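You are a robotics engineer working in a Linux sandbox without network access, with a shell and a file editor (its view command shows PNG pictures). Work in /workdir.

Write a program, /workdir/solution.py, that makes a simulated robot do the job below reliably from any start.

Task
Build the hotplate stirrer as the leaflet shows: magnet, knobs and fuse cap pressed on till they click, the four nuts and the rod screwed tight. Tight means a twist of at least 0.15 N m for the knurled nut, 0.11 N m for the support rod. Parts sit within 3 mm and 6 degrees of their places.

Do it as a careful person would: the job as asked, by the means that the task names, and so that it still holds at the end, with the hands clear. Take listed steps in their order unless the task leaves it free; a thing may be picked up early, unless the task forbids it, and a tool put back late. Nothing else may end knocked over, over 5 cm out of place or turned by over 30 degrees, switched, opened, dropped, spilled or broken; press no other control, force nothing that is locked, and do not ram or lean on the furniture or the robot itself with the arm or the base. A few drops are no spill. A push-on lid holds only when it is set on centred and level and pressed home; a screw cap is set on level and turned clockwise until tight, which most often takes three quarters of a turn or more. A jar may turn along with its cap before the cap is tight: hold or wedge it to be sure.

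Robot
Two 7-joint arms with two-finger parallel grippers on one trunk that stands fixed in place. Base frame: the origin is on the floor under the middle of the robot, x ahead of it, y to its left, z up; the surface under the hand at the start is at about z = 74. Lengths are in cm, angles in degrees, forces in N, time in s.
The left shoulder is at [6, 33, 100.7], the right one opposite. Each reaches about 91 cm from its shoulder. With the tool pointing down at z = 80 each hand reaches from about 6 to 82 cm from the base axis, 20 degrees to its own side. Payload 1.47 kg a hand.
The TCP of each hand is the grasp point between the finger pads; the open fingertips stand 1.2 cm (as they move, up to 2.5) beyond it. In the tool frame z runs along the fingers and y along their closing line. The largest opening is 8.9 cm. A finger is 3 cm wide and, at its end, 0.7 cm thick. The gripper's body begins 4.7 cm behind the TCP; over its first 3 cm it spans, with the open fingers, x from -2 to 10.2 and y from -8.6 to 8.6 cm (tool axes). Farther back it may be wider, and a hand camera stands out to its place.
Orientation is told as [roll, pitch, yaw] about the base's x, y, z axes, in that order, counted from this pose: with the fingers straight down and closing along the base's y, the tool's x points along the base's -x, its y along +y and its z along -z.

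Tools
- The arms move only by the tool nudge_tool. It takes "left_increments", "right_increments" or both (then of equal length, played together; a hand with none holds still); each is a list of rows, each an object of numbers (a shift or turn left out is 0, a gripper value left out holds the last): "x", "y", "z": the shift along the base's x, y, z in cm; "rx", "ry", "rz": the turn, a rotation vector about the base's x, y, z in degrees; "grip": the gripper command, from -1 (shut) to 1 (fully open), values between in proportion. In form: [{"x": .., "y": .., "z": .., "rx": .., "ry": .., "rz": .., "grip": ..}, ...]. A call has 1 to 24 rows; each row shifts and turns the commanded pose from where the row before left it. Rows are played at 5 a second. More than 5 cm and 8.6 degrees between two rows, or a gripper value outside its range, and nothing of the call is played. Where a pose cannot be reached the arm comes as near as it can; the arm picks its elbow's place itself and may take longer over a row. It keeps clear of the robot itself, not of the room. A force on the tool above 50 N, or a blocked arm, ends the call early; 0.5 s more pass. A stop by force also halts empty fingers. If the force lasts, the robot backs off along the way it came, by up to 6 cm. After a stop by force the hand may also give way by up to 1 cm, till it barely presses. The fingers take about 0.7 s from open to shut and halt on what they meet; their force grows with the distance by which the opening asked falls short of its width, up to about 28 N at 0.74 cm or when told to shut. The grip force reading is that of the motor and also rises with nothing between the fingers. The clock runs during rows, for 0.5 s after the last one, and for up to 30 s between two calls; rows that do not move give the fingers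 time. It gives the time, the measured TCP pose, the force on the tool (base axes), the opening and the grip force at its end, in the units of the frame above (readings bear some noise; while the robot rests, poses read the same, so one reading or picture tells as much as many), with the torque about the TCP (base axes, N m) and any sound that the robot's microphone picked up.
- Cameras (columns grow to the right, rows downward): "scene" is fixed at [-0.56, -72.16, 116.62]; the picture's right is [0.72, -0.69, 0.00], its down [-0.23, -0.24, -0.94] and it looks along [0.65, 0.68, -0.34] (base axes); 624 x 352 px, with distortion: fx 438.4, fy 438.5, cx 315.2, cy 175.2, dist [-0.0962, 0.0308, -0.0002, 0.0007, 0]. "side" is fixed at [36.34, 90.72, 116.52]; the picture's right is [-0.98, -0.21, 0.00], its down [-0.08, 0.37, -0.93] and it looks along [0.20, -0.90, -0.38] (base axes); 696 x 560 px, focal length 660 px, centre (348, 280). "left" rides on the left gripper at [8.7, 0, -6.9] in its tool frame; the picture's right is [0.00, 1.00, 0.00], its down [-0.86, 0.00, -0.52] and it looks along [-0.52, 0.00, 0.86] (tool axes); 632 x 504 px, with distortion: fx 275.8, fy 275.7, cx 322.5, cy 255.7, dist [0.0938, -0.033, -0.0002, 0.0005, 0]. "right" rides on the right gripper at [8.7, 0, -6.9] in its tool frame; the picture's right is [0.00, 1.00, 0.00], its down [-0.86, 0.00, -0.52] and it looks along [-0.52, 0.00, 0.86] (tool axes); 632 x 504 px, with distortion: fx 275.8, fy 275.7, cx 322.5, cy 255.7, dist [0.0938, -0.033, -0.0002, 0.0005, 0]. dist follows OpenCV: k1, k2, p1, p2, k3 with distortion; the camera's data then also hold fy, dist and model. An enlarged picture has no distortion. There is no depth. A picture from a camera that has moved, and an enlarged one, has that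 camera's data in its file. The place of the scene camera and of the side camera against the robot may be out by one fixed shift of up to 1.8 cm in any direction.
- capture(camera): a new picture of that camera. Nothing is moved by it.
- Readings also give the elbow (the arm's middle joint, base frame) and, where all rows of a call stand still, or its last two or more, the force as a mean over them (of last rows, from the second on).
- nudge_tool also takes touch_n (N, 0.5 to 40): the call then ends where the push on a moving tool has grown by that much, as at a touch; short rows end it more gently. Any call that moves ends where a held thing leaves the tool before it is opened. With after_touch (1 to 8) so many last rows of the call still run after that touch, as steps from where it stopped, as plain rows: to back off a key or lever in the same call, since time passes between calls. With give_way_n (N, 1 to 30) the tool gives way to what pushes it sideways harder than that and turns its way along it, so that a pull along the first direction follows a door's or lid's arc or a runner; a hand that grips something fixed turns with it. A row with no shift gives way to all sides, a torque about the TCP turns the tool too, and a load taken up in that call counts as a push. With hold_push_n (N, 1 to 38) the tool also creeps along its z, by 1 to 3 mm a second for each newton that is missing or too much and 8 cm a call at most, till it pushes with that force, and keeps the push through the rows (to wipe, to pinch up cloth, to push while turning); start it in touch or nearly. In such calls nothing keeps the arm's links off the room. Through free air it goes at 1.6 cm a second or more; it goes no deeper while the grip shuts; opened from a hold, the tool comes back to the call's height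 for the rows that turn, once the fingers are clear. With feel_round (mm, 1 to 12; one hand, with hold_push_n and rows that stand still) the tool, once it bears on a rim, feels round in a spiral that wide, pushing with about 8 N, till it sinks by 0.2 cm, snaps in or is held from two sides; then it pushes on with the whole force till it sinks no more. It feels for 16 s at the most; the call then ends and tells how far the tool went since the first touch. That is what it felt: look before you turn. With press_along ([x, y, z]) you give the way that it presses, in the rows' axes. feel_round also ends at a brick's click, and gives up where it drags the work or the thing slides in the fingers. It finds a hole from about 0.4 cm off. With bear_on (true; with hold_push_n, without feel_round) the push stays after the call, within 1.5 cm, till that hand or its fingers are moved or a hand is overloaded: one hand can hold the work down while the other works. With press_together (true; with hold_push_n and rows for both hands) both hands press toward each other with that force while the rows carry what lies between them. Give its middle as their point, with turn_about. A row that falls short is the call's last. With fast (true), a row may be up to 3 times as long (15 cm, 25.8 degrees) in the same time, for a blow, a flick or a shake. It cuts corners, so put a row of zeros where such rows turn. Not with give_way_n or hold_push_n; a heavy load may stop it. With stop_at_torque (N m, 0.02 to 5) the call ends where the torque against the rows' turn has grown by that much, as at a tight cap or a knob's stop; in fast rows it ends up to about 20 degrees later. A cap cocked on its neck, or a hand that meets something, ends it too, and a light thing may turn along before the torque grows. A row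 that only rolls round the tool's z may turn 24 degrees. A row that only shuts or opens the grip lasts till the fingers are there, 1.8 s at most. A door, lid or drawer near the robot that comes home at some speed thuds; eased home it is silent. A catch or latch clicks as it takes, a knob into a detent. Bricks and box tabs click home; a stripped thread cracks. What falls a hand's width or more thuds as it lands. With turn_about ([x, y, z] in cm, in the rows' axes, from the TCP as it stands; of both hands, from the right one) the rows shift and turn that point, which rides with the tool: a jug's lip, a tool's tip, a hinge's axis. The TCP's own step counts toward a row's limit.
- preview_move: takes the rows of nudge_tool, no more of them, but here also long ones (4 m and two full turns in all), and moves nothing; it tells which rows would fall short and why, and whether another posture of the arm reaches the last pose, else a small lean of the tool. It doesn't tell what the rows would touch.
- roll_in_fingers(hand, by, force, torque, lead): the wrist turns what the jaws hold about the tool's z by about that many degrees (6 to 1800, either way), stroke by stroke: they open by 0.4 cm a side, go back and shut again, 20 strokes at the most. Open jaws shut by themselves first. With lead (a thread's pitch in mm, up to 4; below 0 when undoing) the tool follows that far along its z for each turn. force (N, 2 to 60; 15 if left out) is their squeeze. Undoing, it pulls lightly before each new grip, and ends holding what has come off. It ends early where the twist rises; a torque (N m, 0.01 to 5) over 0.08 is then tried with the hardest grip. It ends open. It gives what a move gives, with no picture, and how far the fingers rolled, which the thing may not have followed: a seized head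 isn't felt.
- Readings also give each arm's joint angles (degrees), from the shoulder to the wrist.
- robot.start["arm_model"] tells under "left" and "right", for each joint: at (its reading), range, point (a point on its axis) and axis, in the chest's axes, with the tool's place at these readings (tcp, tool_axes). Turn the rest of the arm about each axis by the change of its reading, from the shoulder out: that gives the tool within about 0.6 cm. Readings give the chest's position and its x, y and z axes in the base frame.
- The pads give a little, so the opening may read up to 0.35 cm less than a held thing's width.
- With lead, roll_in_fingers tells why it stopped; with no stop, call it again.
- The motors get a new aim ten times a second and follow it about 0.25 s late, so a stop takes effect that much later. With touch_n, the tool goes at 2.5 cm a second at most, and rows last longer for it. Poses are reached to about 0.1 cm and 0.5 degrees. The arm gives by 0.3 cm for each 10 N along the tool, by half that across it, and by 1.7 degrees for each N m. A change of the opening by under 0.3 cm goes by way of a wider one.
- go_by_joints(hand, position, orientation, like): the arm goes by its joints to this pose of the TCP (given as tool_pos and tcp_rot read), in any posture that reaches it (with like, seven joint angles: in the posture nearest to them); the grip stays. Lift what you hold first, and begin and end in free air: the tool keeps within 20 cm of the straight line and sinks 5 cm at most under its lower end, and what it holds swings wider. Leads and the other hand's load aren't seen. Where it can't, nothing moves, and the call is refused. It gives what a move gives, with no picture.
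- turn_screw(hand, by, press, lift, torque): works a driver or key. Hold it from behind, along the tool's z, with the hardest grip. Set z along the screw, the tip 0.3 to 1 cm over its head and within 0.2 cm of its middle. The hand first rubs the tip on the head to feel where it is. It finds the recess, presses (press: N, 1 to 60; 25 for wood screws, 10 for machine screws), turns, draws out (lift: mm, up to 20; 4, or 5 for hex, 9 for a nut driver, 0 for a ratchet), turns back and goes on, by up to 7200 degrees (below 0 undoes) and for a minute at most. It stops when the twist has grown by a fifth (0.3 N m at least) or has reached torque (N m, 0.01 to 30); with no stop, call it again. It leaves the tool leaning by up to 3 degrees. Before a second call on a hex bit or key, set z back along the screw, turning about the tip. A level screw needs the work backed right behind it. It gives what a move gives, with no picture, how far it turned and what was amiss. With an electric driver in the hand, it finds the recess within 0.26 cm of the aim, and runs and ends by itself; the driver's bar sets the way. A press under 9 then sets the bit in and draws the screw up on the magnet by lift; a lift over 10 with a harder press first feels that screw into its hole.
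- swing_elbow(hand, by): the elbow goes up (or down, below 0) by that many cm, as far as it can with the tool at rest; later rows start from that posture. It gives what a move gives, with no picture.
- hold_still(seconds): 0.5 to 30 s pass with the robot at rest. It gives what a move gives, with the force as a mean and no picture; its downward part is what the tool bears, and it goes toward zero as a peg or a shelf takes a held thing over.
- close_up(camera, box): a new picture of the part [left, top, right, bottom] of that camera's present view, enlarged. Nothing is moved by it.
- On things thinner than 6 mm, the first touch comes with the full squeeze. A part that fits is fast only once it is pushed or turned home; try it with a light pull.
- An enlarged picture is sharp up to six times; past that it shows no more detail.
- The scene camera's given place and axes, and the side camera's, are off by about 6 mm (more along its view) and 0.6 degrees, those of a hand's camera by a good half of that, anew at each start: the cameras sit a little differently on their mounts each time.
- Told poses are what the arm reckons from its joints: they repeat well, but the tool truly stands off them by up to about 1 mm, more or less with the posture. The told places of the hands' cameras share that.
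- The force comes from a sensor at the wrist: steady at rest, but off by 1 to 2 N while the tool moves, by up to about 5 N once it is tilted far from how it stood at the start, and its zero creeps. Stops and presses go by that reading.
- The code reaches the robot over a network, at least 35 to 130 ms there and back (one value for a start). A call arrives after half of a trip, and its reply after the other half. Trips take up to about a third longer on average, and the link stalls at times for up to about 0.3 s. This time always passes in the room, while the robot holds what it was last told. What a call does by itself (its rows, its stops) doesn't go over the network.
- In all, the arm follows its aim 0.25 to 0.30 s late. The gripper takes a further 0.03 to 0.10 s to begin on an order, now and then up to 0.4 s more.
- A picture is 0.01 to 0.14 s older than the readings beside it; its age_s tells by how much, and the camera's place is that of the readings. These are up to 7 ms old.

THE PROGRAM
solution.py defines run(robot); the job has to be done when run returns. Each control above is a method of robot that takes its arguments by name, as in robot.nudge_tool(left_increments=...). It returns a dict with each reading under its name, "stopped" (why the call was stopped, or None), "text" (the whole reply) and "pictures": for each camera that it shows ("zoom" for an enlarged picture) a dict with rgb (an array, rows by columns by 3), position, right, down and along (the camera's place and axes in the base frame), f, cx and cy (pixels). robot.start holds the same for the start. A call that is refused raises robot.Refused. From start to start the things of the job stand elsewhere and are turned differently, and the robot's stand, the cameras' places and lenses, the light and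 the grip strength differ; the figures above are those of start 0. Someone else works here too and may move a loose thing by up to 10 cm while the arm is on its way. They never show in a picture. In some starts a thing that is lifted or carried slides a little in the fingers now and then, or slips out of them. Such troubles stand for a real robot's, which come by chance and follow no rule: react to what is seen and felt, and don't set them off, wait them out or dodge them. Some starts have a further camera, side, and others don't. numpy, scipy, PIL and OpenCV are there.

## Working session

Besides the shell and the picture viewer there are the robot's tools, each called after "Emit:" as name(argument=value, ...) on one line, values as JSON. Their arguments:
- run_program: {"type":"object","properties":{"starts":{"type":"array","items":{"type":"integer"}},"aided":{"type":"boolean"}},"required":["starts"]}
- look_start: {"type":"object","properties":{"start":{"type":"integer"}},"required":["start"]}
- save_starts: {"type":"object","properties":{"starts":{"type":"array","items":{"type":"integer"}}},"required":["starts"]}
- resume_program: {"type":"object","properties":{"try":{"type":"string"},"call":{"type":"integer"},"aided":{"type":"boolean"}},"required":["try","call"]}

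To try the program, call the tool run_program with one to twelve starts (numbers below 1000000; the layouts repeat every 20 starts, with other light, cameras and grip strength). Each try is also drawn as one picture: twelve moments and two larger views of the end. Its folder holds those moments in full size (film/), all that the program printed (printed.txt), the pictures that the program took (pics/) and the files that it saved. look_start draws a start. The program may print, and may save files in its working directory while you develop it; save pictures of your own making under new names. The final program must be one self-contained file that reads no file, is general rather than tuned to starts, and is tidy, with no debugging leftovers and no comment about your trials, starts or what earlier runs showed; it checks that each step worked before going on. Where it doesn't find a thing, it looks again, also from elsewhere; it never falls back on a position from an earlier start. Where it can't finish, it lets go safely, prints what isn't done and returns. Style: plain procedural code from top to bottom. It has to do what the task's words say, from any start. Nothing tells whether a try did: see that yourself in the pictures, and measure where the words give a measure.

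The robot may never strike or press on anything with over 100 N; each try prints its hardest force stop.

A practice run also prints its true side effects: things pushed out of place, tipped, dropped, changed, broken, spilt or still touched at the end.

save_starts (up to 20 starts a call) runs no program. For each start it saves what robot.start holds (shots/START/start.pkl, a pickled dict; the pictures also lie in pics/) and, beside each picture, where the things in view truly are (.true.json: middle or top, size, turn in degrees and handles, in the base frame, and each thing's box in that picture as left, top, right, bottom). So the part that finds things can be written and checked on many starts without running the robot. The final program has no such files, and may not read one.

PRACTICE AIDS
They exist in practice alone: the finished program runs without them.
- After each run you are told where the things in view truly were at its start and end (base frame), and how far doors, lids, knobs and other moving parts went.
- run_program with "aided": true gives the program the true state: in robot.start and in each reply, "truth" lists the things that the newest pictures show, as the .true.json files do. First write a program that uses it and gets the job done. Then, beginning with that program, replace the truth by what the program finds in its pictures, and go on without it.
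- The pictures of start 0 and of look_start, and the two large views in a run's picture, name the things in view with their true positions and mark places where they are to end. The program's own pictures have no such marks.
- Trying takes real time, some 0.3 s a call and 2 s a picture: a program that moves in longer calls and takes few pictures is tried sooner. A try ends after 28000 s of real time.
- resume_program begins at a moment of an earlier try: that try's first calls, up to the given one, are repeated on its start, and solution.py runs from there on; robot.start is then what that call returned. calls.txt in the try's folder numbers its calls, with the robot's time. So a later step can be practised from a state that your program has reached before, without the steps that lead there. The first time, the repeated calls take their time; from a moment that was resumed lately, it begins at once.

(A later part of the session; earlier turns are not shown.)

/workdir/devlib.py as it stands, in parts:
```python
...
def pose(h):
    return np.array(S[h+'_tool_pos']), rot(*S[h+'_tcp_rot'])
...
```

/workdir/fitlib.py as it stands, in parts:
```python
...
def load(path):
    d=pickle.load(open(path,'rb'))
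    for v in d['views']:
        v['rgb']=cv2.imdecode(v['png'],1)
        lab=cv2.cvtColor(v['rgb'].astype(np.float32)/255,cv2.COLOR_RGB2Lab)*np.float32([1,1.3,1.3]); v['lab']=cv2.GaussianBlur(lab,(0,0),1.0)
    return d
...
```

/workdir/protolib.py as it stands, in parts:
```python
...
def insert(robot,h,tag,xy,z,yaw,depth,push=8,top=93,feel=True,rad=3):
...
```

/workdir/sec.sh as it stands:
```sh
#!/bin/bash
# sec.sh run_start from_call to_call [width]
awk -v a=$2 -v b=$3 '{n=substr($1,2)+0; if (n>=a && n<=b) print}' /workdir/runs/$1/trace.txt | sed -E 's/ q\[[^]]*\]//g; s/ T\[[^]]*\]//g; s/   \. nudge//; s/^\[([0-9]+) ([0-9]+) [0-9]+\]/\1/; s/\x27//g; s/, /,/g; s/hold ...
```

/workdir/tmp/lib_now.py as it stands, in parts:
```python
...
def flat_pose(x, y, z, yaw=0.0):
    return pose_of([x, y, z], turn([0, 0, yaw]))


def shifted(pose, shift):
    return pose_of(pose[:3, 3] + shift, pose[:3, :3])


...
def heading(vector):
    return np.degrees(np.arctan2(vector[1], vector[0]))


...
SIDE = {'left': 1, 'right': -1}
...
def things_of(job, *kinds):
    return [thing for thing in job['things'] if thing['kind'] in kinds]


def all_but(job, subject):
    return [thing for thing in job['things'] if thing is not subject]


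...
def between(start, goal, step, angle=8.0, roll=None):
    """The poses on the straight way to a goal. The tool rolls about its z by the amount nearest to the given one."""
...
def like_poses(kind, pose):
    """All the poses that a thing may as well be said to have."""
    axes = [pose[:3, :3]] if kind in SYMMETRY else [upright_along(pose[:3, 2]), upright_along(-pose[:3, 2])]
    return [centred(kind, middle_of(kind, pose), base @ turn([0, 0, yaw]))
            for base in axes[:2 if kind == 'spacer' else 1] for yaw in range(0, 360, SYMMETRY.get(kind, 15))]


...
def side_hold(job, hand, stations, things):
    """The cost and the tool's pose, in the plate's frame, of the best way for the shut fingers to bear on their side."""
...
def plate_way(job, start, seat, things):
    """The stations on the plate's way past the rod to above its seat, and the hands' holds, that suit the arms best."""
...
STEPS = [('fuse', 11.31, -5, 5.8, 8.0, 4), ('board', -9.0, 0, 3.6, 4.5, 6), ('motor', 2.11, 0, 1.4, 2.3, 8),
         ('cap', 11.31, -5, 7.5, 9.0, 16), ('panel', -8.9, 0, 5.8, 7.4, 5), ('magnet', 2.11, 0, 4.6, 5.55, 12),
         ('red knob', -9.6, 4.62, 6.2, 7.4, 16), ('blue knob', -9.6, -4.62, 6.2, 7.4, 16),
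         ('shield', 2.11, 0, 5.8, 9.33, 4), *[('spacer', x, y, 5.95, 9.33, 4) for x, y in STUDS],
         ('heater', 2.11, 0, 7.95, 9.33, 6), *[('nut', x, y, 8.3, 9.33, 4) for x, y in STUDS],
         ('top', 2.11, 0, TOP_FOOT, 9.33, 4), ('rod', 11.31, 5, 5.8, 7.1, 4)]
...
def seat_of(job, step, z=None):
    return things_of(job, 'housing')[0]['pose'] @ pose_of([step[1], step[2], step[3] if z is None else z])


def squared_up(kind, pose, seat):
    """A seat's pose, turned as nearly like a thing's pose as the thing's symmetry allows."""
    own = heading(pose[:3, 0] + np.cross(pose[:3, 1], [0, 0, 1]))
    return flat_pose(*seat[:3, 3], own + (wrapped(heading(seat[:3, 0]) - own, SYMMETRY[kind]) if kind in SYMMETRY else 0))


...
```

```bash
cd /workdir; grep -v "   \. " runs/031_start1036/trace.txt | cut -c1-260 | head -70
```

```text
[0 0 0] set_housing
[1 4 4] ease right
[18 28 91] survey plates mat(60,30) parts mat(60,-26) tray(87,57) tray(87,-53) leaflet(84,8) housing(65,4) top(68,21) shield(51,39) heater(68,38) rod(54,17) fuse(56,25) board(56,-43) panel(72,-34) magnet(51,-20) motor(77,-13) red knob(67,-15) blue knob(90,-25)
[23 60 138] inspect #1 housing [64.63  3.79 78.69] yaw -177.7 tilt 0.0 support 0.47 moved [-0.1   0.19 -0.23] 
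[23 60 142] housing_place [-13.   -2.5] cpu 1.4
[27 71 163] inspect #2 nut [41.48 -5.3  74.52] yaw 0.7 tilt 0.0 support 0.95 moved [ 0.19  0.   -0.38] 
[27 71 163] set_aside nut
[27 71 164] plan right cost 0.7 lean 0 drop 0.00 take [41.49 -5.28 76.71] w31 put [ 47.5  -13.5   77.31] w55 cpu 0.1
[27 71 164] pick nut
[37 93 190] lift
[38 94 194] set_down
[42 102 210] let_go
[44 104 219] plan left cost 1.4 lean 15 drop 0.00 take [69.83  4.67 79.72] w111 put [56.83  2.17 79.72] w118 cpu 0.1
[44 104 219] pick housing
[49 120 240] TROUBLE in set_housing RuntimeError('the fingers met something at the housing')
[49 120 240] recover
[49 120 240] let_go
[51 122 243] set_housing
[55 127 257] inspect #3 housing [64.68  3.86 78.71] yaw -177.7 tilt 0.0 support 0.53 moved [0.01 0.04 0.06] 
[55 127 258] housing_place [-13.   -2.5] cpu 1.2
[55 127 259] plan left cost 2.1 lean 15 drop 0.00 take [69.84  4.72 79.72] w291 put [56.84  2.22 79.72] w298 cpu 0.1
[55 127 259] pick housing
[62 147 285] TROUBLE in set_housing RuntimeError('the fingers met something at the housing')
[62 147 285] recover
[62 147 285] let_go
[64 150 289] set_housing
[68 154 301] inspect #4 housing [62.63  1.73 78.37] yaw 92.1 tilt 0.0 support 0.40 moved [-2.04 -2.14 -0.28] 
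[68 154 301] housing_place [0. 0.] cpu 0.1
[73 170 331] inspect #5 housing [60.56  3.74 78.69] yaw 2.1 tilt 0.0 support 0.80 moved [-2.08  2.02  0.04] 
[73 170 331] build_in ('fuse', 11.31, -5, 5.8, 8.0, 4)
[78 185 355] inspect #6 fuse [55.93 25.56 76.22] yaw -0.0 tilt 0.0 support 0.94 moved [0.4  0.08 0.05] 
[78 185 355] plan left cost 0.9 lean 15 drop 0.00 take [55.33 25.83 79.37] w161 put [71.67 -0.37 84.57] w153 cpu 0.2
[78 185 355] pick fuse
[85 194 370] lift
[86 196 375] put_in ('fuse', 11.31, -5, 5.8, 8.0, 4)
[89 202 393] check_hold #7 fuse [72.02 -0.86 84.73] yaw 128.5 tilt 0.3 support 0.98 moved [-0.06  0.07 -0.02] 
[90 202 396] track_housing #8 housing [60.41  3.78 78.65] yaw 2.2 tilt 0.0 support 0.81 moved [-0.18  0.08  0.  ] 
[90 202 396]    other [60.41  3.78 78.65] yaw 2.2 tilt 0.0 support 0.81
[97 214 424] let_go
[100 218 431] seen_home #9 fuse [71.93 -0.78 81.42] yaw 128.5 tilt 0.4 support 0.74 moved [ 0.03 -0.01  0.04] 
[100 218 431] DONE fuse
[100 218 431] build_in ('board', -9.0, 0, 3.6, 4.5, 6)
[105 228 452] inspect #10 board [ 55.67 -42.77  76.53] yaw -118.1 tilt 6.2 support 0.78 moved [0.08 0.14 0.18] 
[105 228 452] plan right cost 0.6 lean 0 drop 0.00 take [ 55.67 -42.91  77.88] w194 put [51.41  3.43 80.84] w127 cpu 0.1
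[105 228 452] pick board
[112 243 470] lift
[113 244 473] put_in ('board', -9.0, 0, 3.6, 4.5, 6)
[116 251 488] check_hold #11 board [51.55  3.41 82.08] yaw 1.7 tilt 0.9 support 0.78 moved [0.11 0.   0.02] 
[117 251 490] track_housing #12 housing [60.65  3.66 78.65] yaw 1.9 tilt 0.0 support 0.71 moved [ 0.24 -0.13  0.  ] 
[117 251 491]    other [60.65  3.65 78.65] yaw 1.9 tilt 0.0 support 0.70
[126 278 547] let_go
[129 281 554] seen_home #13 board [51.47  3.23 79.59] yaw 2.4 tilt 0.3 support 0.80 moved [-0.18 -0.12  0.11] 
[129 281 554] DONE board
[129 281 554] build_in ('motor', 2.11, 0, 1.4, 2.3, 8)
[133 288 565] inspect #14 motor [ 77.47 -12.6   76.54] yaw 1.0 tilt 14.4 support 0.89 moved [0.35 0.05 0.07] 
[133 288 573] plan right cost 4.9 lean 35 drop 0.00 take [ 77.52 -13.13  78.88] w144 put [62.31  3.12 79.73] w149 cpu 4.5
[133 288 573] pick motor
[141 306 592] lift
[142 308 596] put_in ('motor', 2.11, 0, 1.4, 2.3, 8)
[145 314 610] check_hold #15 motor [62.77  3.76 82.27] yaw -126.3 tilt 0.2 support 0.92 moved [ 0.08 -0.07 -0.04] 
[146 314 612] track_housing #16 housing [60.61  3.64 78.65] yaw 2.5 tilt 0.0 support 0.72 moved [-0.04 -0.02  0.  ] 
[146 314 612]    other [60.6   3.64 78.65] yaw 2.5 tilt 0.0 support 0.72
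[152 325 636] let_go
[155 329 644] seen_home #17 motor [62.68  3.74 77.55] yaw -126.3 tilt 0.3 support 0.91 moved [-0.03  0.    0.1 ] 
[155 329 644] DONE motor
[155 329 644] build_in ('cap', 11.31, -5, 7.5, 9.0, 16)
[161 342 671] inspect #18 cap [40.78 25.03 75.01] yaw 119.5 tilt 0.0 support 0.96 moved [ 0.13  0.09 -0.29] 
[161 342 671] plan None cpu 0.2
[161 342 671] set_aside cap
[161 342 671] plan left cost 0.4 lean 0 drop 0.00 take [40.78 25.03 77.04] w188 put [47.5  25.   77.64] w191 cpu 0.1
```

```bash
cd /workdir && grep -v "   \. " runs/031_start1038/trace.txt | cut -c1-230 | grep -n -i "rod\|TROUBLE\|DONE\|forget" | tail -50
```

```text
3:[18 28 115] survey plates mat(58,29) parts mat(60,-26) tray(87,57) tray(88,-53) leaflet(86,12) housing(61,2) top(66,21) shield(50,38) heater(67,38) rod(52,17) fuse(54,25) board(47,-41) panel(65,-35) magnet(75,-26) motor(66,-16) re
31:[76 159 365] DONE fuse
43:[104 205 442] DONE board
55:[127 240 504] DONE motor
67:[150 284 601] DONE cap
79:[177 327 681] DONE panel
91:[201 363 751] DONE magnet
103:[223 398 825] DONE red knob
115:[245 430 891] DONE blue knob
122:[256 454 923] TROUBLE in build_in RuntimeError('the shield has left the fingers')
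139:[282 507 1045] DONE shield
151:[310 552 1121] DONE spacer
163:[332 586 1179] DONE spacer
175:[351 623 1254] DONE spacer
187:[376 662 1318] DONE spacer
199:[402 703 1386] DONE heater
215:[474 837 1722] DONE nut
230:[536 954 2036] DONE nut
245:[603 1071 2366] DONE nut
260:[665 1187 2733] DONE nut
270:[702 1271 3017] DONE top
271:[702 1271 3017] build_in ('rod', 11.31, 5, 5.8, 7.1, 4)
272:[706 1277 3032] inspect #86 rod [52.27 16.39 84.59] yaw -0.0 tilt 0.0 support 0.13 moved [ 0.36 -0.55 -0.28] 
273:[706 1277 3032] forget rod
278:[774 1428 3238] TROUBLE in build_in LookupError('no rod was found')
```

View /workdir/runs/031_start1038/film.png

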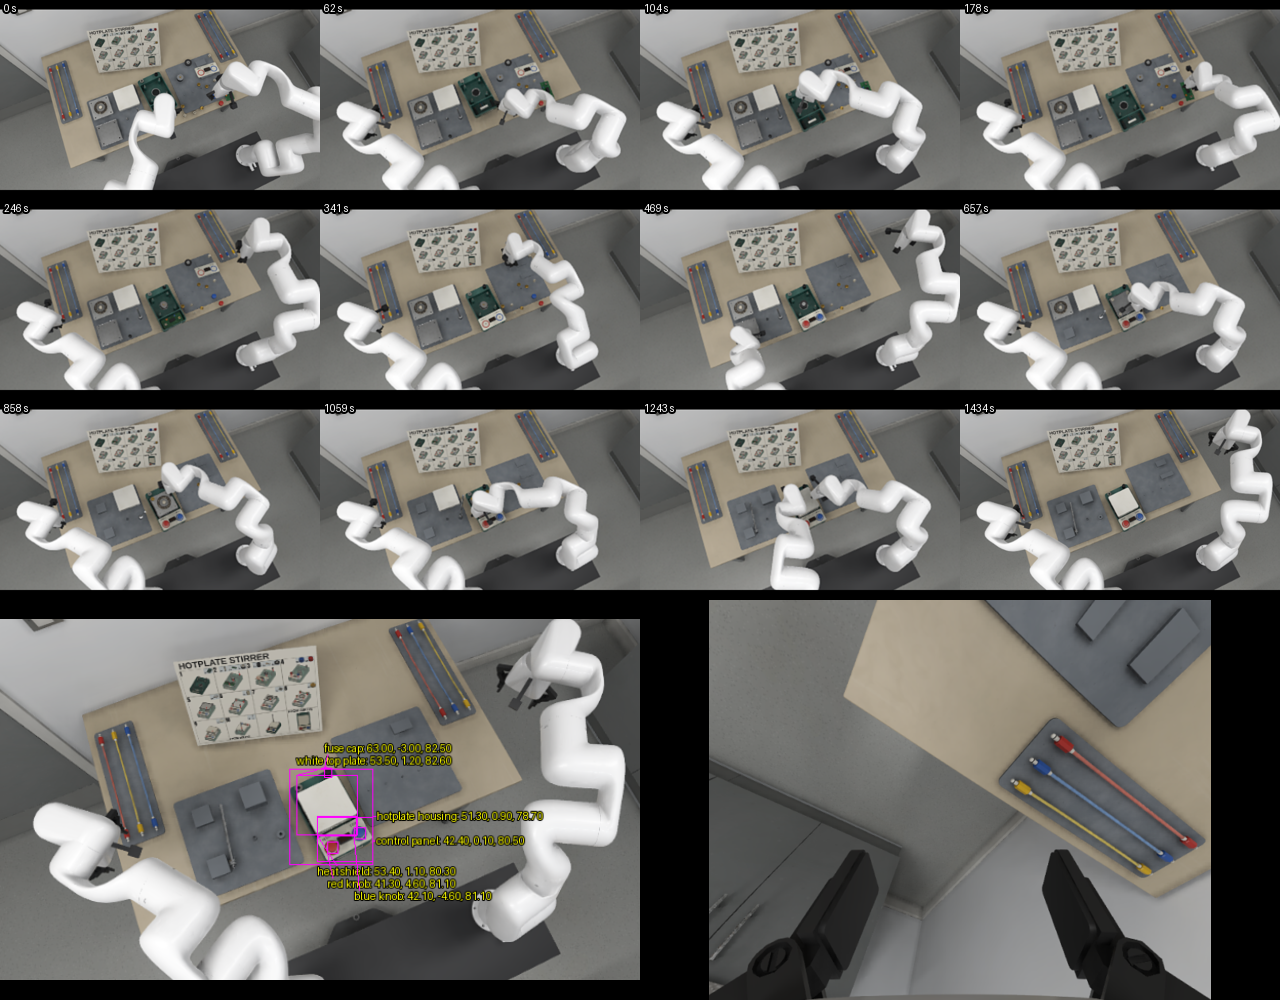

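```bash
cd /workdir && ls runs/031_start1038/film; ./sec.sh 031_start1038 660 712 250 | cut -c1-330
```

```text
00_0s.png
01_62s.png
02_104s.png
03_178s.png
04_246s.png
05_341s.png
06_469s.png
07_657s.png
08_858s.png
09_1059s.png
10_1243s.png
11_1434s.png
660  20 {stop_at_torque: 0.205} r [48.72,-4.53,85.0] [-0.2,-0.1,-79.0] F[-0.4,0.2,-0.3] w2.04/23 STOP 8 (right hand): the torque grew by the amount asked; the commanded pose is  
661  5  r [48.71,-4.48,84.99] [-0.1,-0.1,-85.7] F[0.4,-0.5,-0.4] w2.04/23  
662  1  r [48.72,-4.49,84.99] [-0.2,-0.1,-86.3] F[0.04,-0.5,-0.6] w2.88/0  
662 let_go
663  1  r [48.71,-4.48,84.99] [-0.2,-0.1,-86.3] F[0.06,-0.58,-0.82] w3.55/0  
664  4  r [48.66,-4.49,89.06] [-0.1,0.0,-86.3] F[-0.1,-0.4,-0.6] w3.55/0  
665 seen_home #80 nut [48.77 -4.37 82.86] yaw -109.8 tilt 0.3 support 1.00 moved [-0.01  0.01  0.06] 
665 DONE nut
665 build_in (top,2.11,0,7.45,9.33,4)
666  20  r [56.9,-56.74,103.99] [-0.1,0.0,-144.9] F[0.1,-0.1,-0.7] w3.55/0  
667  14  l [66.36,20.91,95.13] [0.0,0.1,108.6] F[0.1,0.8,0.6] w2.71/0  
669  10  l [66.5,20.86,95.35] [-0.1,0.0,48.6] F[0.1,0.9,0.3] w2.71/0  
670 inspect #81 top [66.44 20.88 77.31] yaw -1.0 tilt 0.0 support 1.00 moved [-0.01  0.07  0.05] 
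670 carry_top top
671  10  l [53.35,0.9,100.6] [0.1,-0.3,26.0] F[0.1,0.7,0.3] w2.71/0  
673  9  l [53.43,1.09,100.65] [-0.1,0.1,85.7] F[-0.1,0.9,0.2] w2.71/0  
674 inspect #82 heater [53.14  0.91 82.64] yaw 4.0 tilt 0.0 support 0.77 moved [-0.25 -0.06 -0.06] 
674 plate_way left [0.   8.17 2.77] z[ 0.  0. -1.] x[ 1. -0.  0.] right [-0.25 -8.39  2.54] z[ 0.17  0.14 -0.98] x[ 0.98 -0.    0.17] cpu 1.6
675  14  l [66.59,29.57,81.97] [0.2,0.2,179.0] F[-0.1,1.6,2.6] w0.00/16  
676  1  l [66.54,29.6,81.93] [0.0,-0.2,179.0] F[1.1,1.2,2.3] w0.00/17  
677  1  l [66.59,29.69,81.9] [0.1,-0.3,179.0] F[-0.8,0.5,2.2] w0.00/17  
678  24  r [63.32,9.84,104.01] [-7.8,10.0,178.8] F[0.3,-0.5,-0.6] w0.00/19  
679  10  r [66.02,11.85,81.71] [-8.2,9.9,179.2] F[-0.4,-0.4,-1.0] w0.00/18  
680  10 {touch_n: 4} l [66.53,29.66,78.87] [0.1,0.2,179.0] F[0.0,1.0,0.5] w0.00/17 r [66.06,11.91,78.67] [-8.2,9.9,179.2] F[-0.6,-0.4,-0.5] w0.00/19  
681  5  l [66.58,29.06,78.9] [-0.2,0.2,179.4] F[0.1,4.3,0.5] w0.00/16 r [66.13,12.51,78.69] [-8.0,9.9,179.1] F[-0.1,-4.3,0.6] w0.00/19  
682  4 {HP: 16,PT,ta: [0.3,8.4,-1.4]} l [66.61,29.21,79.0] [-0.7,0.4,-179.9] F[0.54,12.37,1.68] w0.00/17 r [66.53,12.71,78.67] [-7.3,9.9,179.0] F[-2.53,-12.64,2.04] w0.00/19  
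683  14 {HP: 16,PT,ta: [-0.1,8.2,-1.4]} l [66.49,23.27,87.6] [-1.1,0.1,-178.7] F[1.4,14.8,-0.3] w0.00/17 r [66.58,6.79,86.98] [-7.0,9.7,-179.7] F[-1.2,-13.5,-3.5] w0.00/19  
684  14 {HP: 16,PT,ta: [-0.2,8.1,-1.3]} l [61.89,7.24,87.69] [0.2,0.4,-174.2] F[0.8,16.4,-0.7] w0.00/16 r [62.71,-9.25,87.55] [-6.2,10.1,-175.8] F[-0.6,-15.5,-3.0] w0.00/19  
685  8 {HP: 16,PT,ta: [-0.5,8.1,-1.5]} l [52.49,9.19,87.26] [-0.5,0.4,-172.3] F[0.3,17.6,0.2] w0.00/16 r [53.85,-7.22,86.97] [-6.9,9.6,-173.9] F[0.2,-17.9,-3.6] w0.00/18  
687 lower_plate #83 top [53.    1.04 85.  ] yaw 4.4 tilt 6.4 support 0.42 moved [-0.05  0.15 -0.59] 
688  5 {HP: 16,PT,ta: [-0.8,8.1,-1.4]} l [52.6,9.28,85.66] [-0.3,0.3,-172.4] F[1.0,16.0,0.7] w0.00/16 r [54.05,-7.18,85.71] [-7.3,10.0,-173.7] F[-2.2,-18.3,3.0] w0.00/19  
689  14 {HP: 16,PT,ta: [-0.9,8.2,-1.6]} l [52.68,8.88,84.76] [-1.8,0.4,-172.9] F[-3.0,14.8,1.3] w0.00/17 r [53.88,-7.55,83.94] [-8.4,9.4,-173.9] F[-5.9,-18.4,-3.0] w0.00/19  
690  14 {HP: 16,PT,ta: [-0.7,8.2,-1.2]} l [52.85,9.07,84.56] [-0.3,0.5,-172.6] F[-5.1,15.7,1.5] w0.00/16 r [54.28,-7.31,84.07] [-6.6,9.6,-173.2] F[-6.8,-18.5,-2.6] w0.00/19  
691  14 {HP: 16,PT,ta: [-0.8,8.1,-1.3]} l [52.93,9.18,84.28] [0.6,0.6,-172.9] F[-4.9,14.6,3.5] w0.00/16 r [54.45,-7.23,84.03] [-6.2,10.2,-173.3] F[-4.6,-16.5,-1.0] w0.00/19  
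692  14 {HP: 16,PT,ta: [-0.9,8.1,-1.5]} l [52.69,9.09,84.1] [0.4,0.5,-173.3] F[-5.0,14.3,3.4] w0.00/17 r [54.11,-7.3,83.8] [-6.2,9.9,-173.8] F[-4.5,-18.8,-0.8] w0.00/18  
693  14 {HP: 16,PT,ta: [-0.8,8.1,-1.4]} l [52.72,9.33,84.06] [0.3,0.7,-173.1] F[-2.1,15.9,2.2] w0.00/16 r [54.08,-7.06,83.76] [-6.7,10.0,-174.2] F[-2.1,-16.2,-2.2] w0.00/19  
694  3  l [52.68,9.33,84.09] [0.6,0.8,-173.3] F[0.1,7.0,-0.4] w0.00/16 r [54.07,-7.11,83.9] [-7.0,10.2,-173.9] F[0.5,-8.6,-3.7] w0.00/19  
695  3  l [52.59,9.53,84.2] [0.9,0.9,-173.5] F[0.1,1.0,0.3] w0.00/16 r [54.08,-7.05,84.21] [-7.3,10.5,-173.5] F[-0.3,-2.4,-2.1] w0.00/19  
696  3  l [52.53,10.21,84.14] [0.9,0.8,-173.4] F[0.3,0.7,0.5] w0.00/16 r [54.15,-7.64,84.23] [-7.4,10.6,-173.6] F[0.2,-0.4,-1.1] w0.00/18  
697  4  l [52.52,10.22,90.24] [0.9,0.9,-173.5] F[0.1,0.9,0.5] w0.00/17 r [54.15,-7.61,90.21] [-7.4,10.6,-173.5] F[0.0,-0.3,-1.2] w0.00/19  
698  19  r [56.66,-56.59,104.09] [0.0,0.2,135.3] F[0.0,-0.6,-1.2] w0.00/18  
699  6  l [53.26,0.97,100.36] [0.0,-0.1,175.8] F[0.5,1.1,0.4] w0.00/17  
701  9  l [53.3,1.05,100.34] [-0.1,-0.2,115.9] F[0.2,1.3,0.3] w0.00/17  
702 inspect #84 top [53.4   1.26 82.56] yaw 4.7 tilt 0.0 support 0.99 moved [0.12 0.24 0.18] 
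702 off_centre #85 top [53.41  1.25 82.6 ] yaw 4.7 tilt 0.0 support 0.99 moved [ 0.01 -0.   -0.  ] 
702 off_centre [0.06 0.15 0.  ] cpu 0.5
702 DONE top
702 build_in (rod,11.31,5,5.8,7.1,4)
703  7  l [51.9,16.99,102.93] [0.2,0.5,130.6] F[0.1,0.9,0.5] w0.00/17  
705  9  l [51.89,16.85,102.85] [-0.1,-0.2,70.9] F[0.1,1.1,0.2] w0.00/16  
706 inspect #86 rod [52.27 16.39 84.59] yaw -0.0 tilt 0.0 support 0.13 moved [ 0.36 -0.55 -0.28] 
706 forget rod
707  11  l [47.97,43.97,101.98] [-0.3,-0.1,29.5] F[0.2,1.3,0.5] w8.88/0  
709  12  l [76.0,32.97,101.0] [-10.2,-33.2,18.3] F[0.3,1.2,0.5] w8.88/0  
711  15  l [43.97,5.95,101.97] [0.1,-0.4,4.7] F[0.3,1.3,0.4] w8.88/0  
```

```bash
cd /workdir && ./sec.sh 031_start1038 245 284 250 | cut -c1-300; python3 - <<'E'
import cv2,numpy as np
fs=['05_341s','06_469s','07_657s','08_858s','09_1059s','11_1434s']
ims=[cv2.imread('runs/031_start1038/film/%s.png'%f) for f in fs]
print(ims[0].shape)
h,w=ims[0].shape[:2]
cs=[cv2.resize(i[int(.35*h):int(.85*h),int(.2*w):int(.6*w)],None,fx=2,fy=2,interpolation=cv2.INTER_CUBIC) for i in ims]
cv2.imwrite('tmp/a.png',np.vstack([np.hstack(cs[:3]),np.hstack(cs[3:])]))
E
```

```text
245 seen_home #36 red knob [42.   -4.58 81.1 ] yaw -79.8 tilt 0.1 support 0.98 moved [-0.03 -0.01  0.01] 
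245 DONE blue knob
245 build_in (shield,2.11,0,5.8,9.33,4)
246  20  r [56.8,-56.69,104.04] [-0.3,0.0,-143.0] F[-0.4,0.2,-0.3] w3.52/0  
247  9  l [49.76,38.23,94.22] [0.0,0.0,86.9] F[-0.3,0.2,-0.1] w2.68/0  
249  10  l [49.81,38.24,94.22] [-0.1,0.0,26.7] F[-0.2,0.6,-0.3] w2.68/0  
250 inspect #37 shield [49.7  38.13 76.66] yaw -1.0 tilt 0.0 support 0.76 moved [-0.08 -0.09  0.43] 
250 plan left cost 0.3 lean 0 drop 0.00 take [56.22 38.02 78.96] w83 put [53.86 -5.57 82.56] w43 cpu 0.1
250 pick shield
251  10  l [56.16,38.05,82.39] [0.3,-0.1,88.9] F[-0.1,0.3,0.0] w1.80/0  
252  1  l [56.25,38.01,82.49] [-0.2,0.1,88.8] F[-0.3,0.6,0.0] w1.80/0  
253  11 {touch_n: 4} l [56.26,38.03,78.98] [-0.1,0.1,89.3] F[0.0,0.6,0.1] w1.80/0  
254  1  l [56.24,38.04,78.94] [-0.1,0.1,89.3] F[-0.21,0.85,0.09] w0.16/19  
254 lift
255  5 {touch_n: 9} l [56.26,37.99,80.99] [0.1,0.0,89.3] F[0.0,0.5,-1.0] w0.16/19  
255 put_in (shield,2.11,0,5.8,9.33,4)
256  23  l [55.88,32.72,99.89] [-0.2,0.2,78.9] F[-0.5,-1.1,0.5] w0.00/19 STOP 12 (left hand): the held thing left the tool; the commanded pose is now the 
256 TROUBLE in build_in RuntimeError(the shield has left the fingers)
256 recover
256 let_go
257  1  l [55.9,32.91,99.9] [-0.2,0.0,79.6] F[0.14,0.51,-0.02] w0.79/0  
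258  4  l [55.89,32.96,103.85] [-0.2,0.0,79.6] F[-0.1,0.6,-0.5] w0.79/0  
258 build_in (shield,2.11,0,5.8,9.33,4)
259  5  l [49.54,33.92,94.77] [0.1,0.0,91.2] F[-0.2,0.5,0.1] w0.79/0  
261  9  l [49.47,34.04,94.87] [0.0,0.0,31.1] F[0.1,0.4,0.0] w0.79/0  
262 inspect #38 shield [51.3  38.43 76.45] yaw 87.0 tilt 0.0 support 0.82 moved [ 1.82  4.47 -0.38] 
262 plan left cost 0.3 lean 0 drop 0.00 take [44.69 38.72 78.96] w79 put [52.86  7.43 82.56] w33 cpu 0.0
262 pick shield
263  9  l [44.61,38.7,82.46] [-0.1,0.1,87.1] F[0.0,0.3,0.0] w1.80/0  
264  1  l [44.71,38.62,82.48] [-0.1,0.1,87.0] F[0.1,0.4,0.0] w1.80/0  
265  1  l [44.74,38.72,82.48] [-0.1,0.1,87.0] F[0.1,0.5,0.2] w1.80/0  
266  11 {touch_n: 4} l [44.72,38.77,78.95] [0.4,-0.1,86.5] F[0.1,0.5,0.2] w1.80/0  
267  1  l [44.64,38.67,78.96] [-0.1,0.1,87.0] F[0.2,0.6,-0.1] w1.80/0  
268  1  l [44.71,38.75,78.97] [-0.1,0.1,87.0] F[0.3,0.7,0.0] w1.80/0  
269  1  l [44.69,38.74,78.95] [-0.3,-0.4,87.0] F[0.2,0.7,0.02] w0.16/19  
269 lift
270  5 {touch_n: 9} l [44.71,38.73,80.96] [-0.2,-0.4,87.0] F[0.0,0.6,-1.1] w0.16/19  
270 put_in (shield,2.11,0,5.8,9.33,4)
271  20  l [52.89,7.38,99.74] [0.2,0.1,4.5] F[0.2,0.3,-1.3] w0.20/19  
272  6  l [52.81,7.48,87.34] [0.0,-0.1,4.4] F[-0.3,0.3,-0.8] w0.16/19  
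273 check_hold #39 shield [53.11  1.05 85.01] yaw 3.9 tilt 3.8 support 0.63 moved [-0.21  0.07 -0.05] 
273 check_hold #40 shield [53.1   1.05 84.37] yaw 3.8 tilt 6.1 support 0.62 moved [ 0.02 -0.   -0.08] 
273 check_hold #41 shield [53.11  1.04 84.14] yaw 3.7 tilt 6.7 support 0.59 moved [-0.07 -0.04  0.09] 
273 check_hold #42 shield [53.23  1.06 84.57] yaw 4.1 tilt 0.5 support 0.64 moved [-0.08 -0.02  0.12] 
274 track_housing #43 housing [51.15  0.85 78.65] yaw 4.1 tilt 0.0 support 0.84 moved [-0.1   0.07  0.  ] 
274    other [51.    0.84 78.65] yaw 4.2 tilt 0.0 support 0.85
275  1  l [52.98,7.52,86.92] [-3.5,1.7,4.2] F[-0.7,-1.1,-0.8] w0.16/20  
276  1  l [52.95,7.54,86.89] [-3.5,1.8,4.5] F[-1.3,-1.7,-0.9] w0.20/19  
277  1  l [52.98,7.5,86.94] [-3.3,1.3,4.2] F[-1.9,-1.7,-1.1] w0.20/19  
278  2 {touch_n: 4} l [52.95,7.59,86.52] [-3.4,1.6,4.5] F[-3.2,-1.0,-0.6] w0.20/19 STOP 2 (left hand): the force on the tool changed by as much as was asked; the c 
279  5 {HP: 4,feel_round: 3} l [52.64,7.63,82.86] [-3.6,0.4,5.4] F[-2.31,0.06,1.79] w0.16/20 STOP 5 (left hand): it sank and bears again,or is held from two sides; the comm [the left tool went since the first touch: [-0.29,-0.04,-0.21]]
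279 let_go
280  1  l [52.64,7.63,82.85] [-3.6,0.4,5.4] F[0.38,0.42,-0.29] w1.68/0  
281  4  l [52.61,7.91,86.85] [-3.6,0.4,5.4] F[0.3,0.4,-0.2] w1.68/0  
282 seen_home #44 shield [53.22  0.99 80.17] yaw 5.1 tilt 0.8 support 0.70 moved [-0.04 -0.01 -0.09] 
282 DONE shield
282 build_in (spacer,7.109999999999999,5.0,5.95,9.33,4)
283  24  l [56.75,56.63,104.04] [0.0,0.1,57.8] F[0.2,0.5,-0.4] w1.68/0  
284  1  l [56.7,56.62,103.99] [0.1,0.0,57.8] F[0.1,0.63,-0.21] w1.68/0  
(400, 640, 3)
```

View /workdir/tmp/a.png

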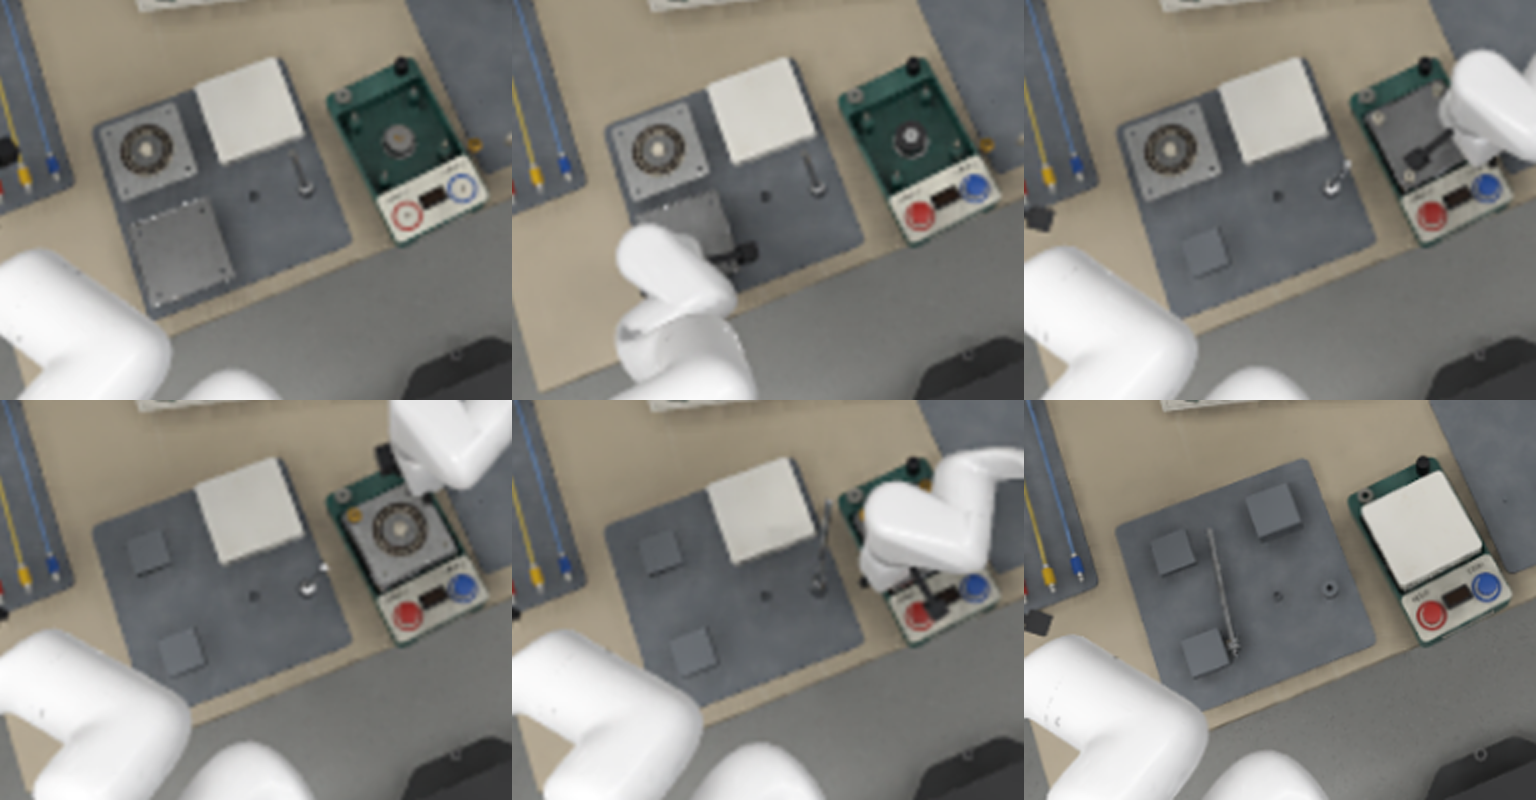

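```bash
cd /workdir && cat > tmp/t_way2.py <<'E'
import sys, glob, pickle, time
sys.path.insert(0,'tmp')
from lib_now import *
np.set_printoptions(precision=2, suppress=True, linewidth=220)
for run in ('031_start1028','031_start1031'):
    job=pickle.load(open(glob.glob('runs/%s/job_*_top.pkl'%run)[0],'rb'))
    print(run,[(t['kind'],t['pose'][:3,3].round(1).tolist(),round(heading(t['pose'][:3,0]))) for t in job['things'] if 'seat' not in t and t['kind'] not in ('tray',)])
    plate=things_of(job,'top')[0]
    seat=seat_of(job,STEPS[18])
    start=min(like_poses('top', plate['pose']), key=lambda pose: abs(heading(pose[:3, 0])))
    seat=squared_up('top',start,seat)
    things=all_but(job,plate)
    try: plate_way(job,start,seat,things); print('ok with survey pose')
    except RuntimeError as e: print(e)
    hover = shifted(seat, [0, 0, 3.0])
    raised = flat_pose(start[0, 3], start[1, 3], hover[2, 3] + 0.5, heading(start[:3, 0]))
    for share, aside in product((1.0, 0.7), (0.0, -2.0, -4.0)):
        corners = [start, raised, shifted(hover, [share * (start[0, 3] - seat[0, 3]), aside, 0.5]), shifted(hover, [0, aside, 0.5]), hover]
        stations = [start] + [pose for a, b in zip(corners, corners[1:]) for pose in between(a, b, 1.5)]
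        print(share,aside,[round(side_hold(job, hand, stations + [seat], things)[0],2) for hand in SIDE], 'start only',[round(side_hold(job, hand, [start]*2, things)[0],2) for hand in SIDE], 'seat only',[round(side_hold(job, hand, [seat]*2, things)[0],2) for hand in SIDE])
E
python3 tmp/t_way2.py; for r in 1028 1031; do grep -v "   \. " runs/031_start$r/trace.txt | grep -A8 "build_in ('top'" | head -9 | cut -c1-200; done
```

```text
031_start1028 [('plates mat', [64.6, 30.2, 74.0], 0), ('parts mat', [64.9, -26.1, 74.0], 0), ('leaflet', [89.2, 10.1, 74.0], -2), ('housing', [56.0, 3.2, 74.0], 4), ('top', [73.2, 21.6, 75.8], 90), ('rod', [58.6, 17.6, 74.7], 0)]
the hands have no room at the top plate
1.0 0.0 [np.float64(1.45), inf] start only [np.float64(0.03), inf] seat only [np.float64(1.45), np.float64(0.1)]
1.0 -2.0 [np.float64(1.45), inf] start only [np.float64(0.03), inf] seat only [np.float64(1.45), np.float64(0.1)]
1.0 -4.0 [np.float64(1.46), inf] start only [np.float64(0.03), inf] seat only [np.float64(1.45), np.float64(0.1)]
0.7 0.0 [np.float64(1.45), inf] start only [np.float64(0.03), inf] seat only [np.float64(1.45), np.float64(0.1)]
0.7 -2.0 [np.float64(1.45), inf] start only [np.float64(0.03), inf] seat only [np.float64(1.45), np.float64(0.1)]
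0.7 -4.0 [np.float64(1.46), inf] start only [np.float64(0.03), inf] seat only [np.float64(1.45), np.float64(0.1)]
031_start1031 [('plates mat', [49.7, 35.0, 74.0], 0), ('parts mat', [49.8, -20.8, 74.0], 0), ('leaflet', [73.3, 11.8, 74.0], 0), ('housing', [44.1, 6.2, 74.0], 3), ('top', [58.3, 26.5, 76.2], 0), ('rod', [43.7, 22.5, 74.9], 0)]
the hands have no room at the top plate
1.0 0.0 [np.float64(0.38), inf] start only [np.float64(0.01), np.float64(1.63)] seat only [np.float64(0.38), np.float64(0.13)]
1.0 -2.0 [np.float64(0.38), inf] start only [np.float64(0.01), np.float64(1.63)] seat only [np.float64(0.38), np.float64(0.13)]
1.0 -4.0 [np.float64(0.39), inf] start only [np.float64(0.01), np.float64(1.63)] seat only [np.float64(0.38), np.float64(0.13)]
0.7 0.0 [np.float64(0.38), inf] start only [np.float64(0.01), np.float64(1.63)] seat only [np.float64(0.38), np.float64(0.13)]
0.7 -2.0 [np.float64(0.38), inf] start only [np.float64(0.01), np.float64(1.63)] seat only [np.float64(0.38), np.float64(0.13)]
0.7 -4.0 [np.float64(0.39), inf] start only [np.float64(0.01), np.float64(1.63)] seat only [np.float64(0.38), np.float64(0.13)]
[930 1660 3524] build_in ('top', 2.11, 0, 7.45, 9.33, 4)
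[936 1673 3539] inspect #96 top [73.3  21.49 77.24] yaw -0.1 tilt 0.0 support 1.00 moved [ 0.06 -0.07  0.29] 
[936 1673 3539] carry_top top
[940 1680 3549] inspect #97 heater [58.    3.18 82.56] yaw 4.3 tilt 0.0 support 0.75 moved [-0.11 -0.14 -0.14] 
[940 1680 3554] TROUBLE in build_in RuntimeError('the hands have no room at the top plate')
[940 1680 3554] recover
[940 1680 3554] let_go
[942 1687 3559] build_in ('top', 2.11, 0, 7.45, 9.33, 4)
[948 1697 3572] inspect #98 top [73.32 21.49 77.23] yaw -0.1 tilt 0.0 support 1.00 moved [ 0.03  0.   -0.02] 
[780 1407 3266] build_in ('top', 2.11, 0, 7.45, 9.33, 4)
[785 1418 3278] inspect #85 top [58.49 26.59 77.37] yaw 0.1 tilt 0.0 support 0.90 moved [ 0.18  0.1  -0.  ] 
[785 1418 3278] carry_top top
[789 1424 3288] inspect #86 heater [46.29  6.25 82.64] yaw 3.8 tilt 0.0 support 0.74 moved [ 0.07 -0.03 -0.06] 
[789 1424 3291] TROUBLE in build_in RuntimeError('the hands have no room at the top plate')
[789 1424 3291] recover
[789 1424 3291] let_go
[791 1432 3296] build_in ('top', 2.11, 0, 7.45, 9.33, 4)
[795 1437 3304] inspect #87 top [58.48 26.59 77.38] yaw 0.1 tilt 0.0 support 1.00 moved [-0.02  0.    0.01] 
```

```bash
cd /workdir && cat src/60_plan.py
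```

```text
# ---------------------------------------------------------------- choosing grasps and places

# Where the fingers take each kind: x and y of the spot, how low the fingertips go, the way in which they close
# (0 is along y), the width there, and the opening with which they come.
GRIPS = {
    'housing': [(-5.2, 0, 3.3, 90, 0.55, 3.1)],
    'fuse': [(0, 0, 2.35, 0, 0.62, 2.0)], 'rod': [(0, 0, 16.0, 0, 1.0, 3.0)],
    'board': [(0, 0, 0.7, 90, 1.77, 2.9), (0, 0, 0.7, 0, 3.56, 4.8)],
    'panel': [(-0.1, 0, 0.48, 90, 2.4, 3.8), (-0.1, 0, 0.48, 0, 4.18, 5.4)],
    'motor': [(0, 0, 1.7, 0, 4.38, 5.7)], 'magnet': [(0, 0, 0.17, 0, 4.78, 6.0)], 'cap': [(0, 0, 0.5, 0, 2.06, 3.3)],
    'red knob': [(0, 0, 0.4, 0, 2.94, 4.2)], 'blue knob': [(0, 0, 0.4, 0, 2.94, 4.2)],
    'shield': [(0, 6.52, 0.28, 0, 0.15, 1.8)], 'heater': [(0, 0, 0.7, 0, 1.98, 2.7)],
    'spacer': [(0, 0, 1.0, 0, 1.6, 2.8)], 'nut': [(0, 0, 0.17, 0, 2.16, 3.3)]}
LOOSE = 0.7


def first(pair):
    return pair[0]


def like_poses(kind, pose):
    """All the poses that a thing may as well be said to have."""
    axes = [pose[:3, :3]] if kind in SYMMETRY else [upright_along(pose[:3, 2]), upright_along(-pose[:3, 2])]
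    return [centred(kind, middle_of(kind, pose), base @ turn([0, 0, yaw]))
            for base in axes[:2 if kind == 'spacer' else 1] for yaw in range(0, 360, SYMMETRY.get(kind, 15))]


def grasps_of(kind, steepest, highest=0.0):
    """The ways to hold a kind, the plainest first. Each has the tool's pose in the thing's frame.

    Where the fingers reach below the thing's foot, it can only be set down with a drop, of the highest at most.
    """
    leans = [lean for lean in (0, 15, -15, 35, -35, 45, -45, 55, -55) if abs(lean) <= steepest]
    slides = (0, 0.4, -0.4, 0.75, -0.75, 1.1, -1.1) if steepest else (0,)
    grasps = []
    for rank, (x, y, low, way, width, opening) in enumerate(GRIPS[kind]):
        coming, leaving = [np.vstack([hand_points(width + 0.3), hand_points(wide)]) for wide in (opening, width + LOOSE)]
        for flip, lean, slide, rise in product((0, 180) if kind in SYMMETRY else (0,), leans, slides, (0, 0.25, 0.45)):
            axes = turn([0, 0, way + flip]) @ turn([0, lean, 0]) @ DOWN
            pose = pose_of([x, y, low + rise] - axes @ [slide, 0, tip_reach(width)], axes)
            inner = carry(pose, coming[:, :3])
            drop = max(0, (coming[:, 3] - inner[:, 2]).max() + 0.02)
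            if drop <= highest and distance_to(SHAPES[kind], inner).min() > 0.07:
                grasps.append(dict(cost=0.3 * rank + abs(lean) / 25 + abs(slide) + 3 * rise + 2 * drop, pose=pose, drop=drop,
                                   width=width, opening=opening, coming=coming, leaving=leaving))
    return sorted(grasps, key=lambda grasp: grasp['cost'])


def end_grasps(kind):
    """The ways to hold a round thing by its two ends, as it lies on its side."""
    length = BOUNDS[kind][5]
    points = np.vstack([hand_points(length + 0.3), hand_points(length + 1.3)])
    ways = product([turn([side * 90, 0, 0]) @ DOWN for side in (1, -1)], (0, 0.5, -0.5, 1, -1))
    return [dict(cost=abs(slide), pose=pose_of([0, 0, length / 2] - axes @ [slide, 0, tip_reach(length) - 0.35], axes), drop=0.1,
                 width=length, opening=length + 1.3, coming=points, leaving=points) for axes, slide in ways]


def strain(job, hand, tool, wanted):
    """How awkward a tool pose is for the arm, given the winding that it would like; infinite where it is out of reach."""
    if tool[2, 2] > -0.5 or abs(tool[2, 1]) > 0.6:
        return np.inf
    spare, wound = spare_reach(job, hand, tool), winding(job, hand, tool)
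    if spare < 1.2 or not 6 < wound < 350:
        return np.inf
    failures = sum(2 if off_by(tool, pose) < 5 else 0.6 * (gap(tool[:3, 3], pose[:3, 3]) < 4)
                   for other, pose in job['failed'] if other == hand)
    across = max(0, -SIDE[hand] * heading(tool[:3, 3] - job['shoulder'][hand]) - 40) / 15
    return 0.5 * max(0, 4 - spare) + max(0, abs(wound - 175) - 145) / 20 + abs(wound - wanted) / 300 + 1 + tool[2, 2] + across + failures


def best_tool(job, hand, options, wanted, points, things, limit):
    """Of some (cost, tool pose) pairs, the one that suits the arm best and leaves it room, if that costs under a limit."""
    best = (limit, None)
    for cost, tool in sorted([(cost + strain(job, hand, tool, wanted), tool) for cost, tool in options], key=first):
        if cost >= best[0]:
            break
        if (carry(tool, points[:, :3])[:, 2] - points[:, 3]).min() > TABLE and arm_room(job, hand, tool, points, things).min() > 0:
            room = min(arm_room(job, hand, shifted(tool, back * -tool[:3, 2]), points, things).min() for back in (0.5, 3.5))
            best = min(best, (cost + 5 * max(0, 0.5 - room), tool), key=first)
    return best


def plan(job, thing, grasps, goals):
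    """The cheapest way to take a thing with one of some grasps to one of some (cost, pose) goals; None if there is none."""
    kind, others = thing['kind'], all_but(job, thing)
    starts, best = like_poses(kind, thing['pose']), dict(cost=12.0)
    for grasp, hand in product(grasps, SIDE):
        cost = grasp['cost'] + 0.4 * (hand != job['hand'])
        if cost >= best['cost']:
            continue
        takes = [(cost, start @ grasp['pose']) for start in starts]
        cost, take = best_tool(job, hand, takes, wound_now(job, hand), grasp['coming'], others, best['cost'])
        if take is None:
            continue
        wanted = 165 + 400 * SIDE[hand] if kind == 'rod' else winding(job, hand, take)
        puts = [(cost + extra, shifted(goal @ grasp['pose'], [0, 0, grasp['drop']])) for extra, goal in goals]
        cost, put = best_tool(job, hand, puts, wanted, grasp['leaving'], others, best['cost'])
        if put is not None:
            best = dict(cost=cost, hand=hand, grasp=grasp, take=take, put=put)
    return best if 'hand' in best else None


def free_places(job, thing, hands, shunned):
    """Some (cost, pose) pairs at which a thing can stand level and in the clear, where one of the hands reaches it."""
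    kind, bounds = thing['kind'], BOUNDS[thing['kind']]
    cells = CHART.reshape(-1, 3)
    ground = ground_at(job, cells)
    standing = [other for other in all_but(job, thing) + shunned if not other['kind'].endswith('mat')]
    free = room_at([dict(other, pose=shifted(other['pose'], [0, 0, 9])) for other in standing], cells + [0, 0, 10], 0 * ground) > 1
    clear = 0
    for level, colour in ((TABLE, 'table'), (TABLE + MAT, 'mat')):
        usable = (free & (ground == level)).reshape(CHART.shape[:2]) & (cv2.blur(job['chart'][colour], (3, 3)) > 0.45)
        clear = clear + 0.5 * cv2.distanceTransform(np.uint8(usable), cv2.DIST_L2, 5)
    far = np.min([np.abs(gap(cells.T, job['shoulder'][hand]) - 48) for hand in hands], 0)
    costs = 0.35 * np.maximum(0, bounds[1] + 3 - clear.ravel()) + 0.3 * np.maximum(0, far - 16) + gap(cells.T, thing['pose'][:3, 3]) / 50
    costs[(clear.ravel() < bounds[1] + 0.3) | (far > 21)] = np.inf
    rim = [[x, y, 0] for x in np.linspace(*bounds[:2], 5) for y in np.linspace(*bounds[2:4], 7)]
    places = []
    for _ in range(6):
        cell = costs.argmin()
        for yaw in range(0, 360, 30) if np.isfinite(costs[cell]) else ():
            pose = flat_pose(*cells[cell, :2], ground[cell], yaw)
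            if kind not in SYMMETRY or sample(clear, 2 * (carry(pose, rim) - cells[0])[None, :, 1::-1]).min() > 0.3:
                places.append((costs[cell], pose))
        costs[gap(cells.T, cells[cell]) < 8] = np.inf
    return places


def reach_over(job, hand, point):
    """The spare reach of a hand that points down at a point."""
    return spare_reach(job, hand, pose_of(point, DOWN))


def housing_place(job):
    """Where on the bare table the housing should stand, so that the arms reach all its seats and the top plate."""
    housing = things_of(job, 'housing')[0]
    rods = things_of(job, 'rod')
    rod_hands = [hand for hand in SIDE if hand == 'left' or (rods and reach_over(job, hand, carry(rods[0]['pose'], [0, 0, 20])) > 2.5)]
    wishes = [(rod_hands, (11.3, 5, 25.5), 4.0), (['left'], (2.1, 0, 13), 2.0), (['left'], (11.3, -5, 12), 0.7)]
    wishes += [(['right'], (x, y, 13), 0.25) for x, y in STUDS + [(-9.6, 4.6), (-9.6, -4.6)]]
    # The farther the right hand must lean to get at the top plate, the more room it needs in front of it.
    corner = np.full(2, np.inf)
    for plate in things_of(job, 'top'):
        lack = max(0, 2.5 - reach_over(job, 'right', plate['pose'][:3, 3] + [0, -7.5, 4]))
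        corner = plate['pose'][:2, 3] - [min(17.5, 11.5 + 0.6 * lack), 20]
    between_mats = np.abs(CHART[0, :, 1] - housing['pose'][1, 3]) < 7
    table_edge = CHART[np.argmax(cv2.blur(job['chart']['table'][:, between_mats], (1, 5)).mean(1) > 0.5), 0, 0]
    foot = surface(dict(blocks=[(-13.3, 13.3, -8.3, 8.3, 0, 0.1)]), 2.0, 0)[:, :3]
    options = [(np.inf, housing['pose'])]
    for x, y in product(np.arange(-18, 0.1), np.arange(-5, 5.1, 0.5)):
        pose = shifted(housing['pose'], [x, y, 0])
        if (x, y) == (0, 0) or (ground_at(job, carry(pose, foot)).max() == TABLE and carry(pose, foot)[:, 0].min() > table_edge - 2):
            cost = sum(weight * max(0, 3 - max(reach_over(job, hand, carry(pose, seat)) for hand in hands)) for hands, seat, weight in wishes)
            cost += np.maximum(0, pose[:2, 3] - corner).sum() + 0.05 * np.hypot(x, 2 * y)
            options.append((cost + ((x, y) != (0, 0)) * (0.7 + 0.4 * len(in_the_way(job, pose))), pose))
    return min(options, key=first)[1]


def in_the_way(job, place):
    """The loose things that the housing would meet, or come too near, on its way to a place."""
    start = things_of(job, 'housing')[0]['pose']
    met = []
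    for thing in things_of(job, *GRIPS):
        if thing['kind'] not in ('housing', *ON_MAT) and 'seat' not in thing:
            points = carry(thing['pose'], surface(dict(blocks=[BOUNDS[thing['kind']]]), 3.0, 0)[:, :3])
            before, after = [distance_to(SHAPES['housing'], local(pose, points)).min() for pose in (start, place)]
            if after < min(1.5, before - 0.3):
                met.append(thing)
    return met
```

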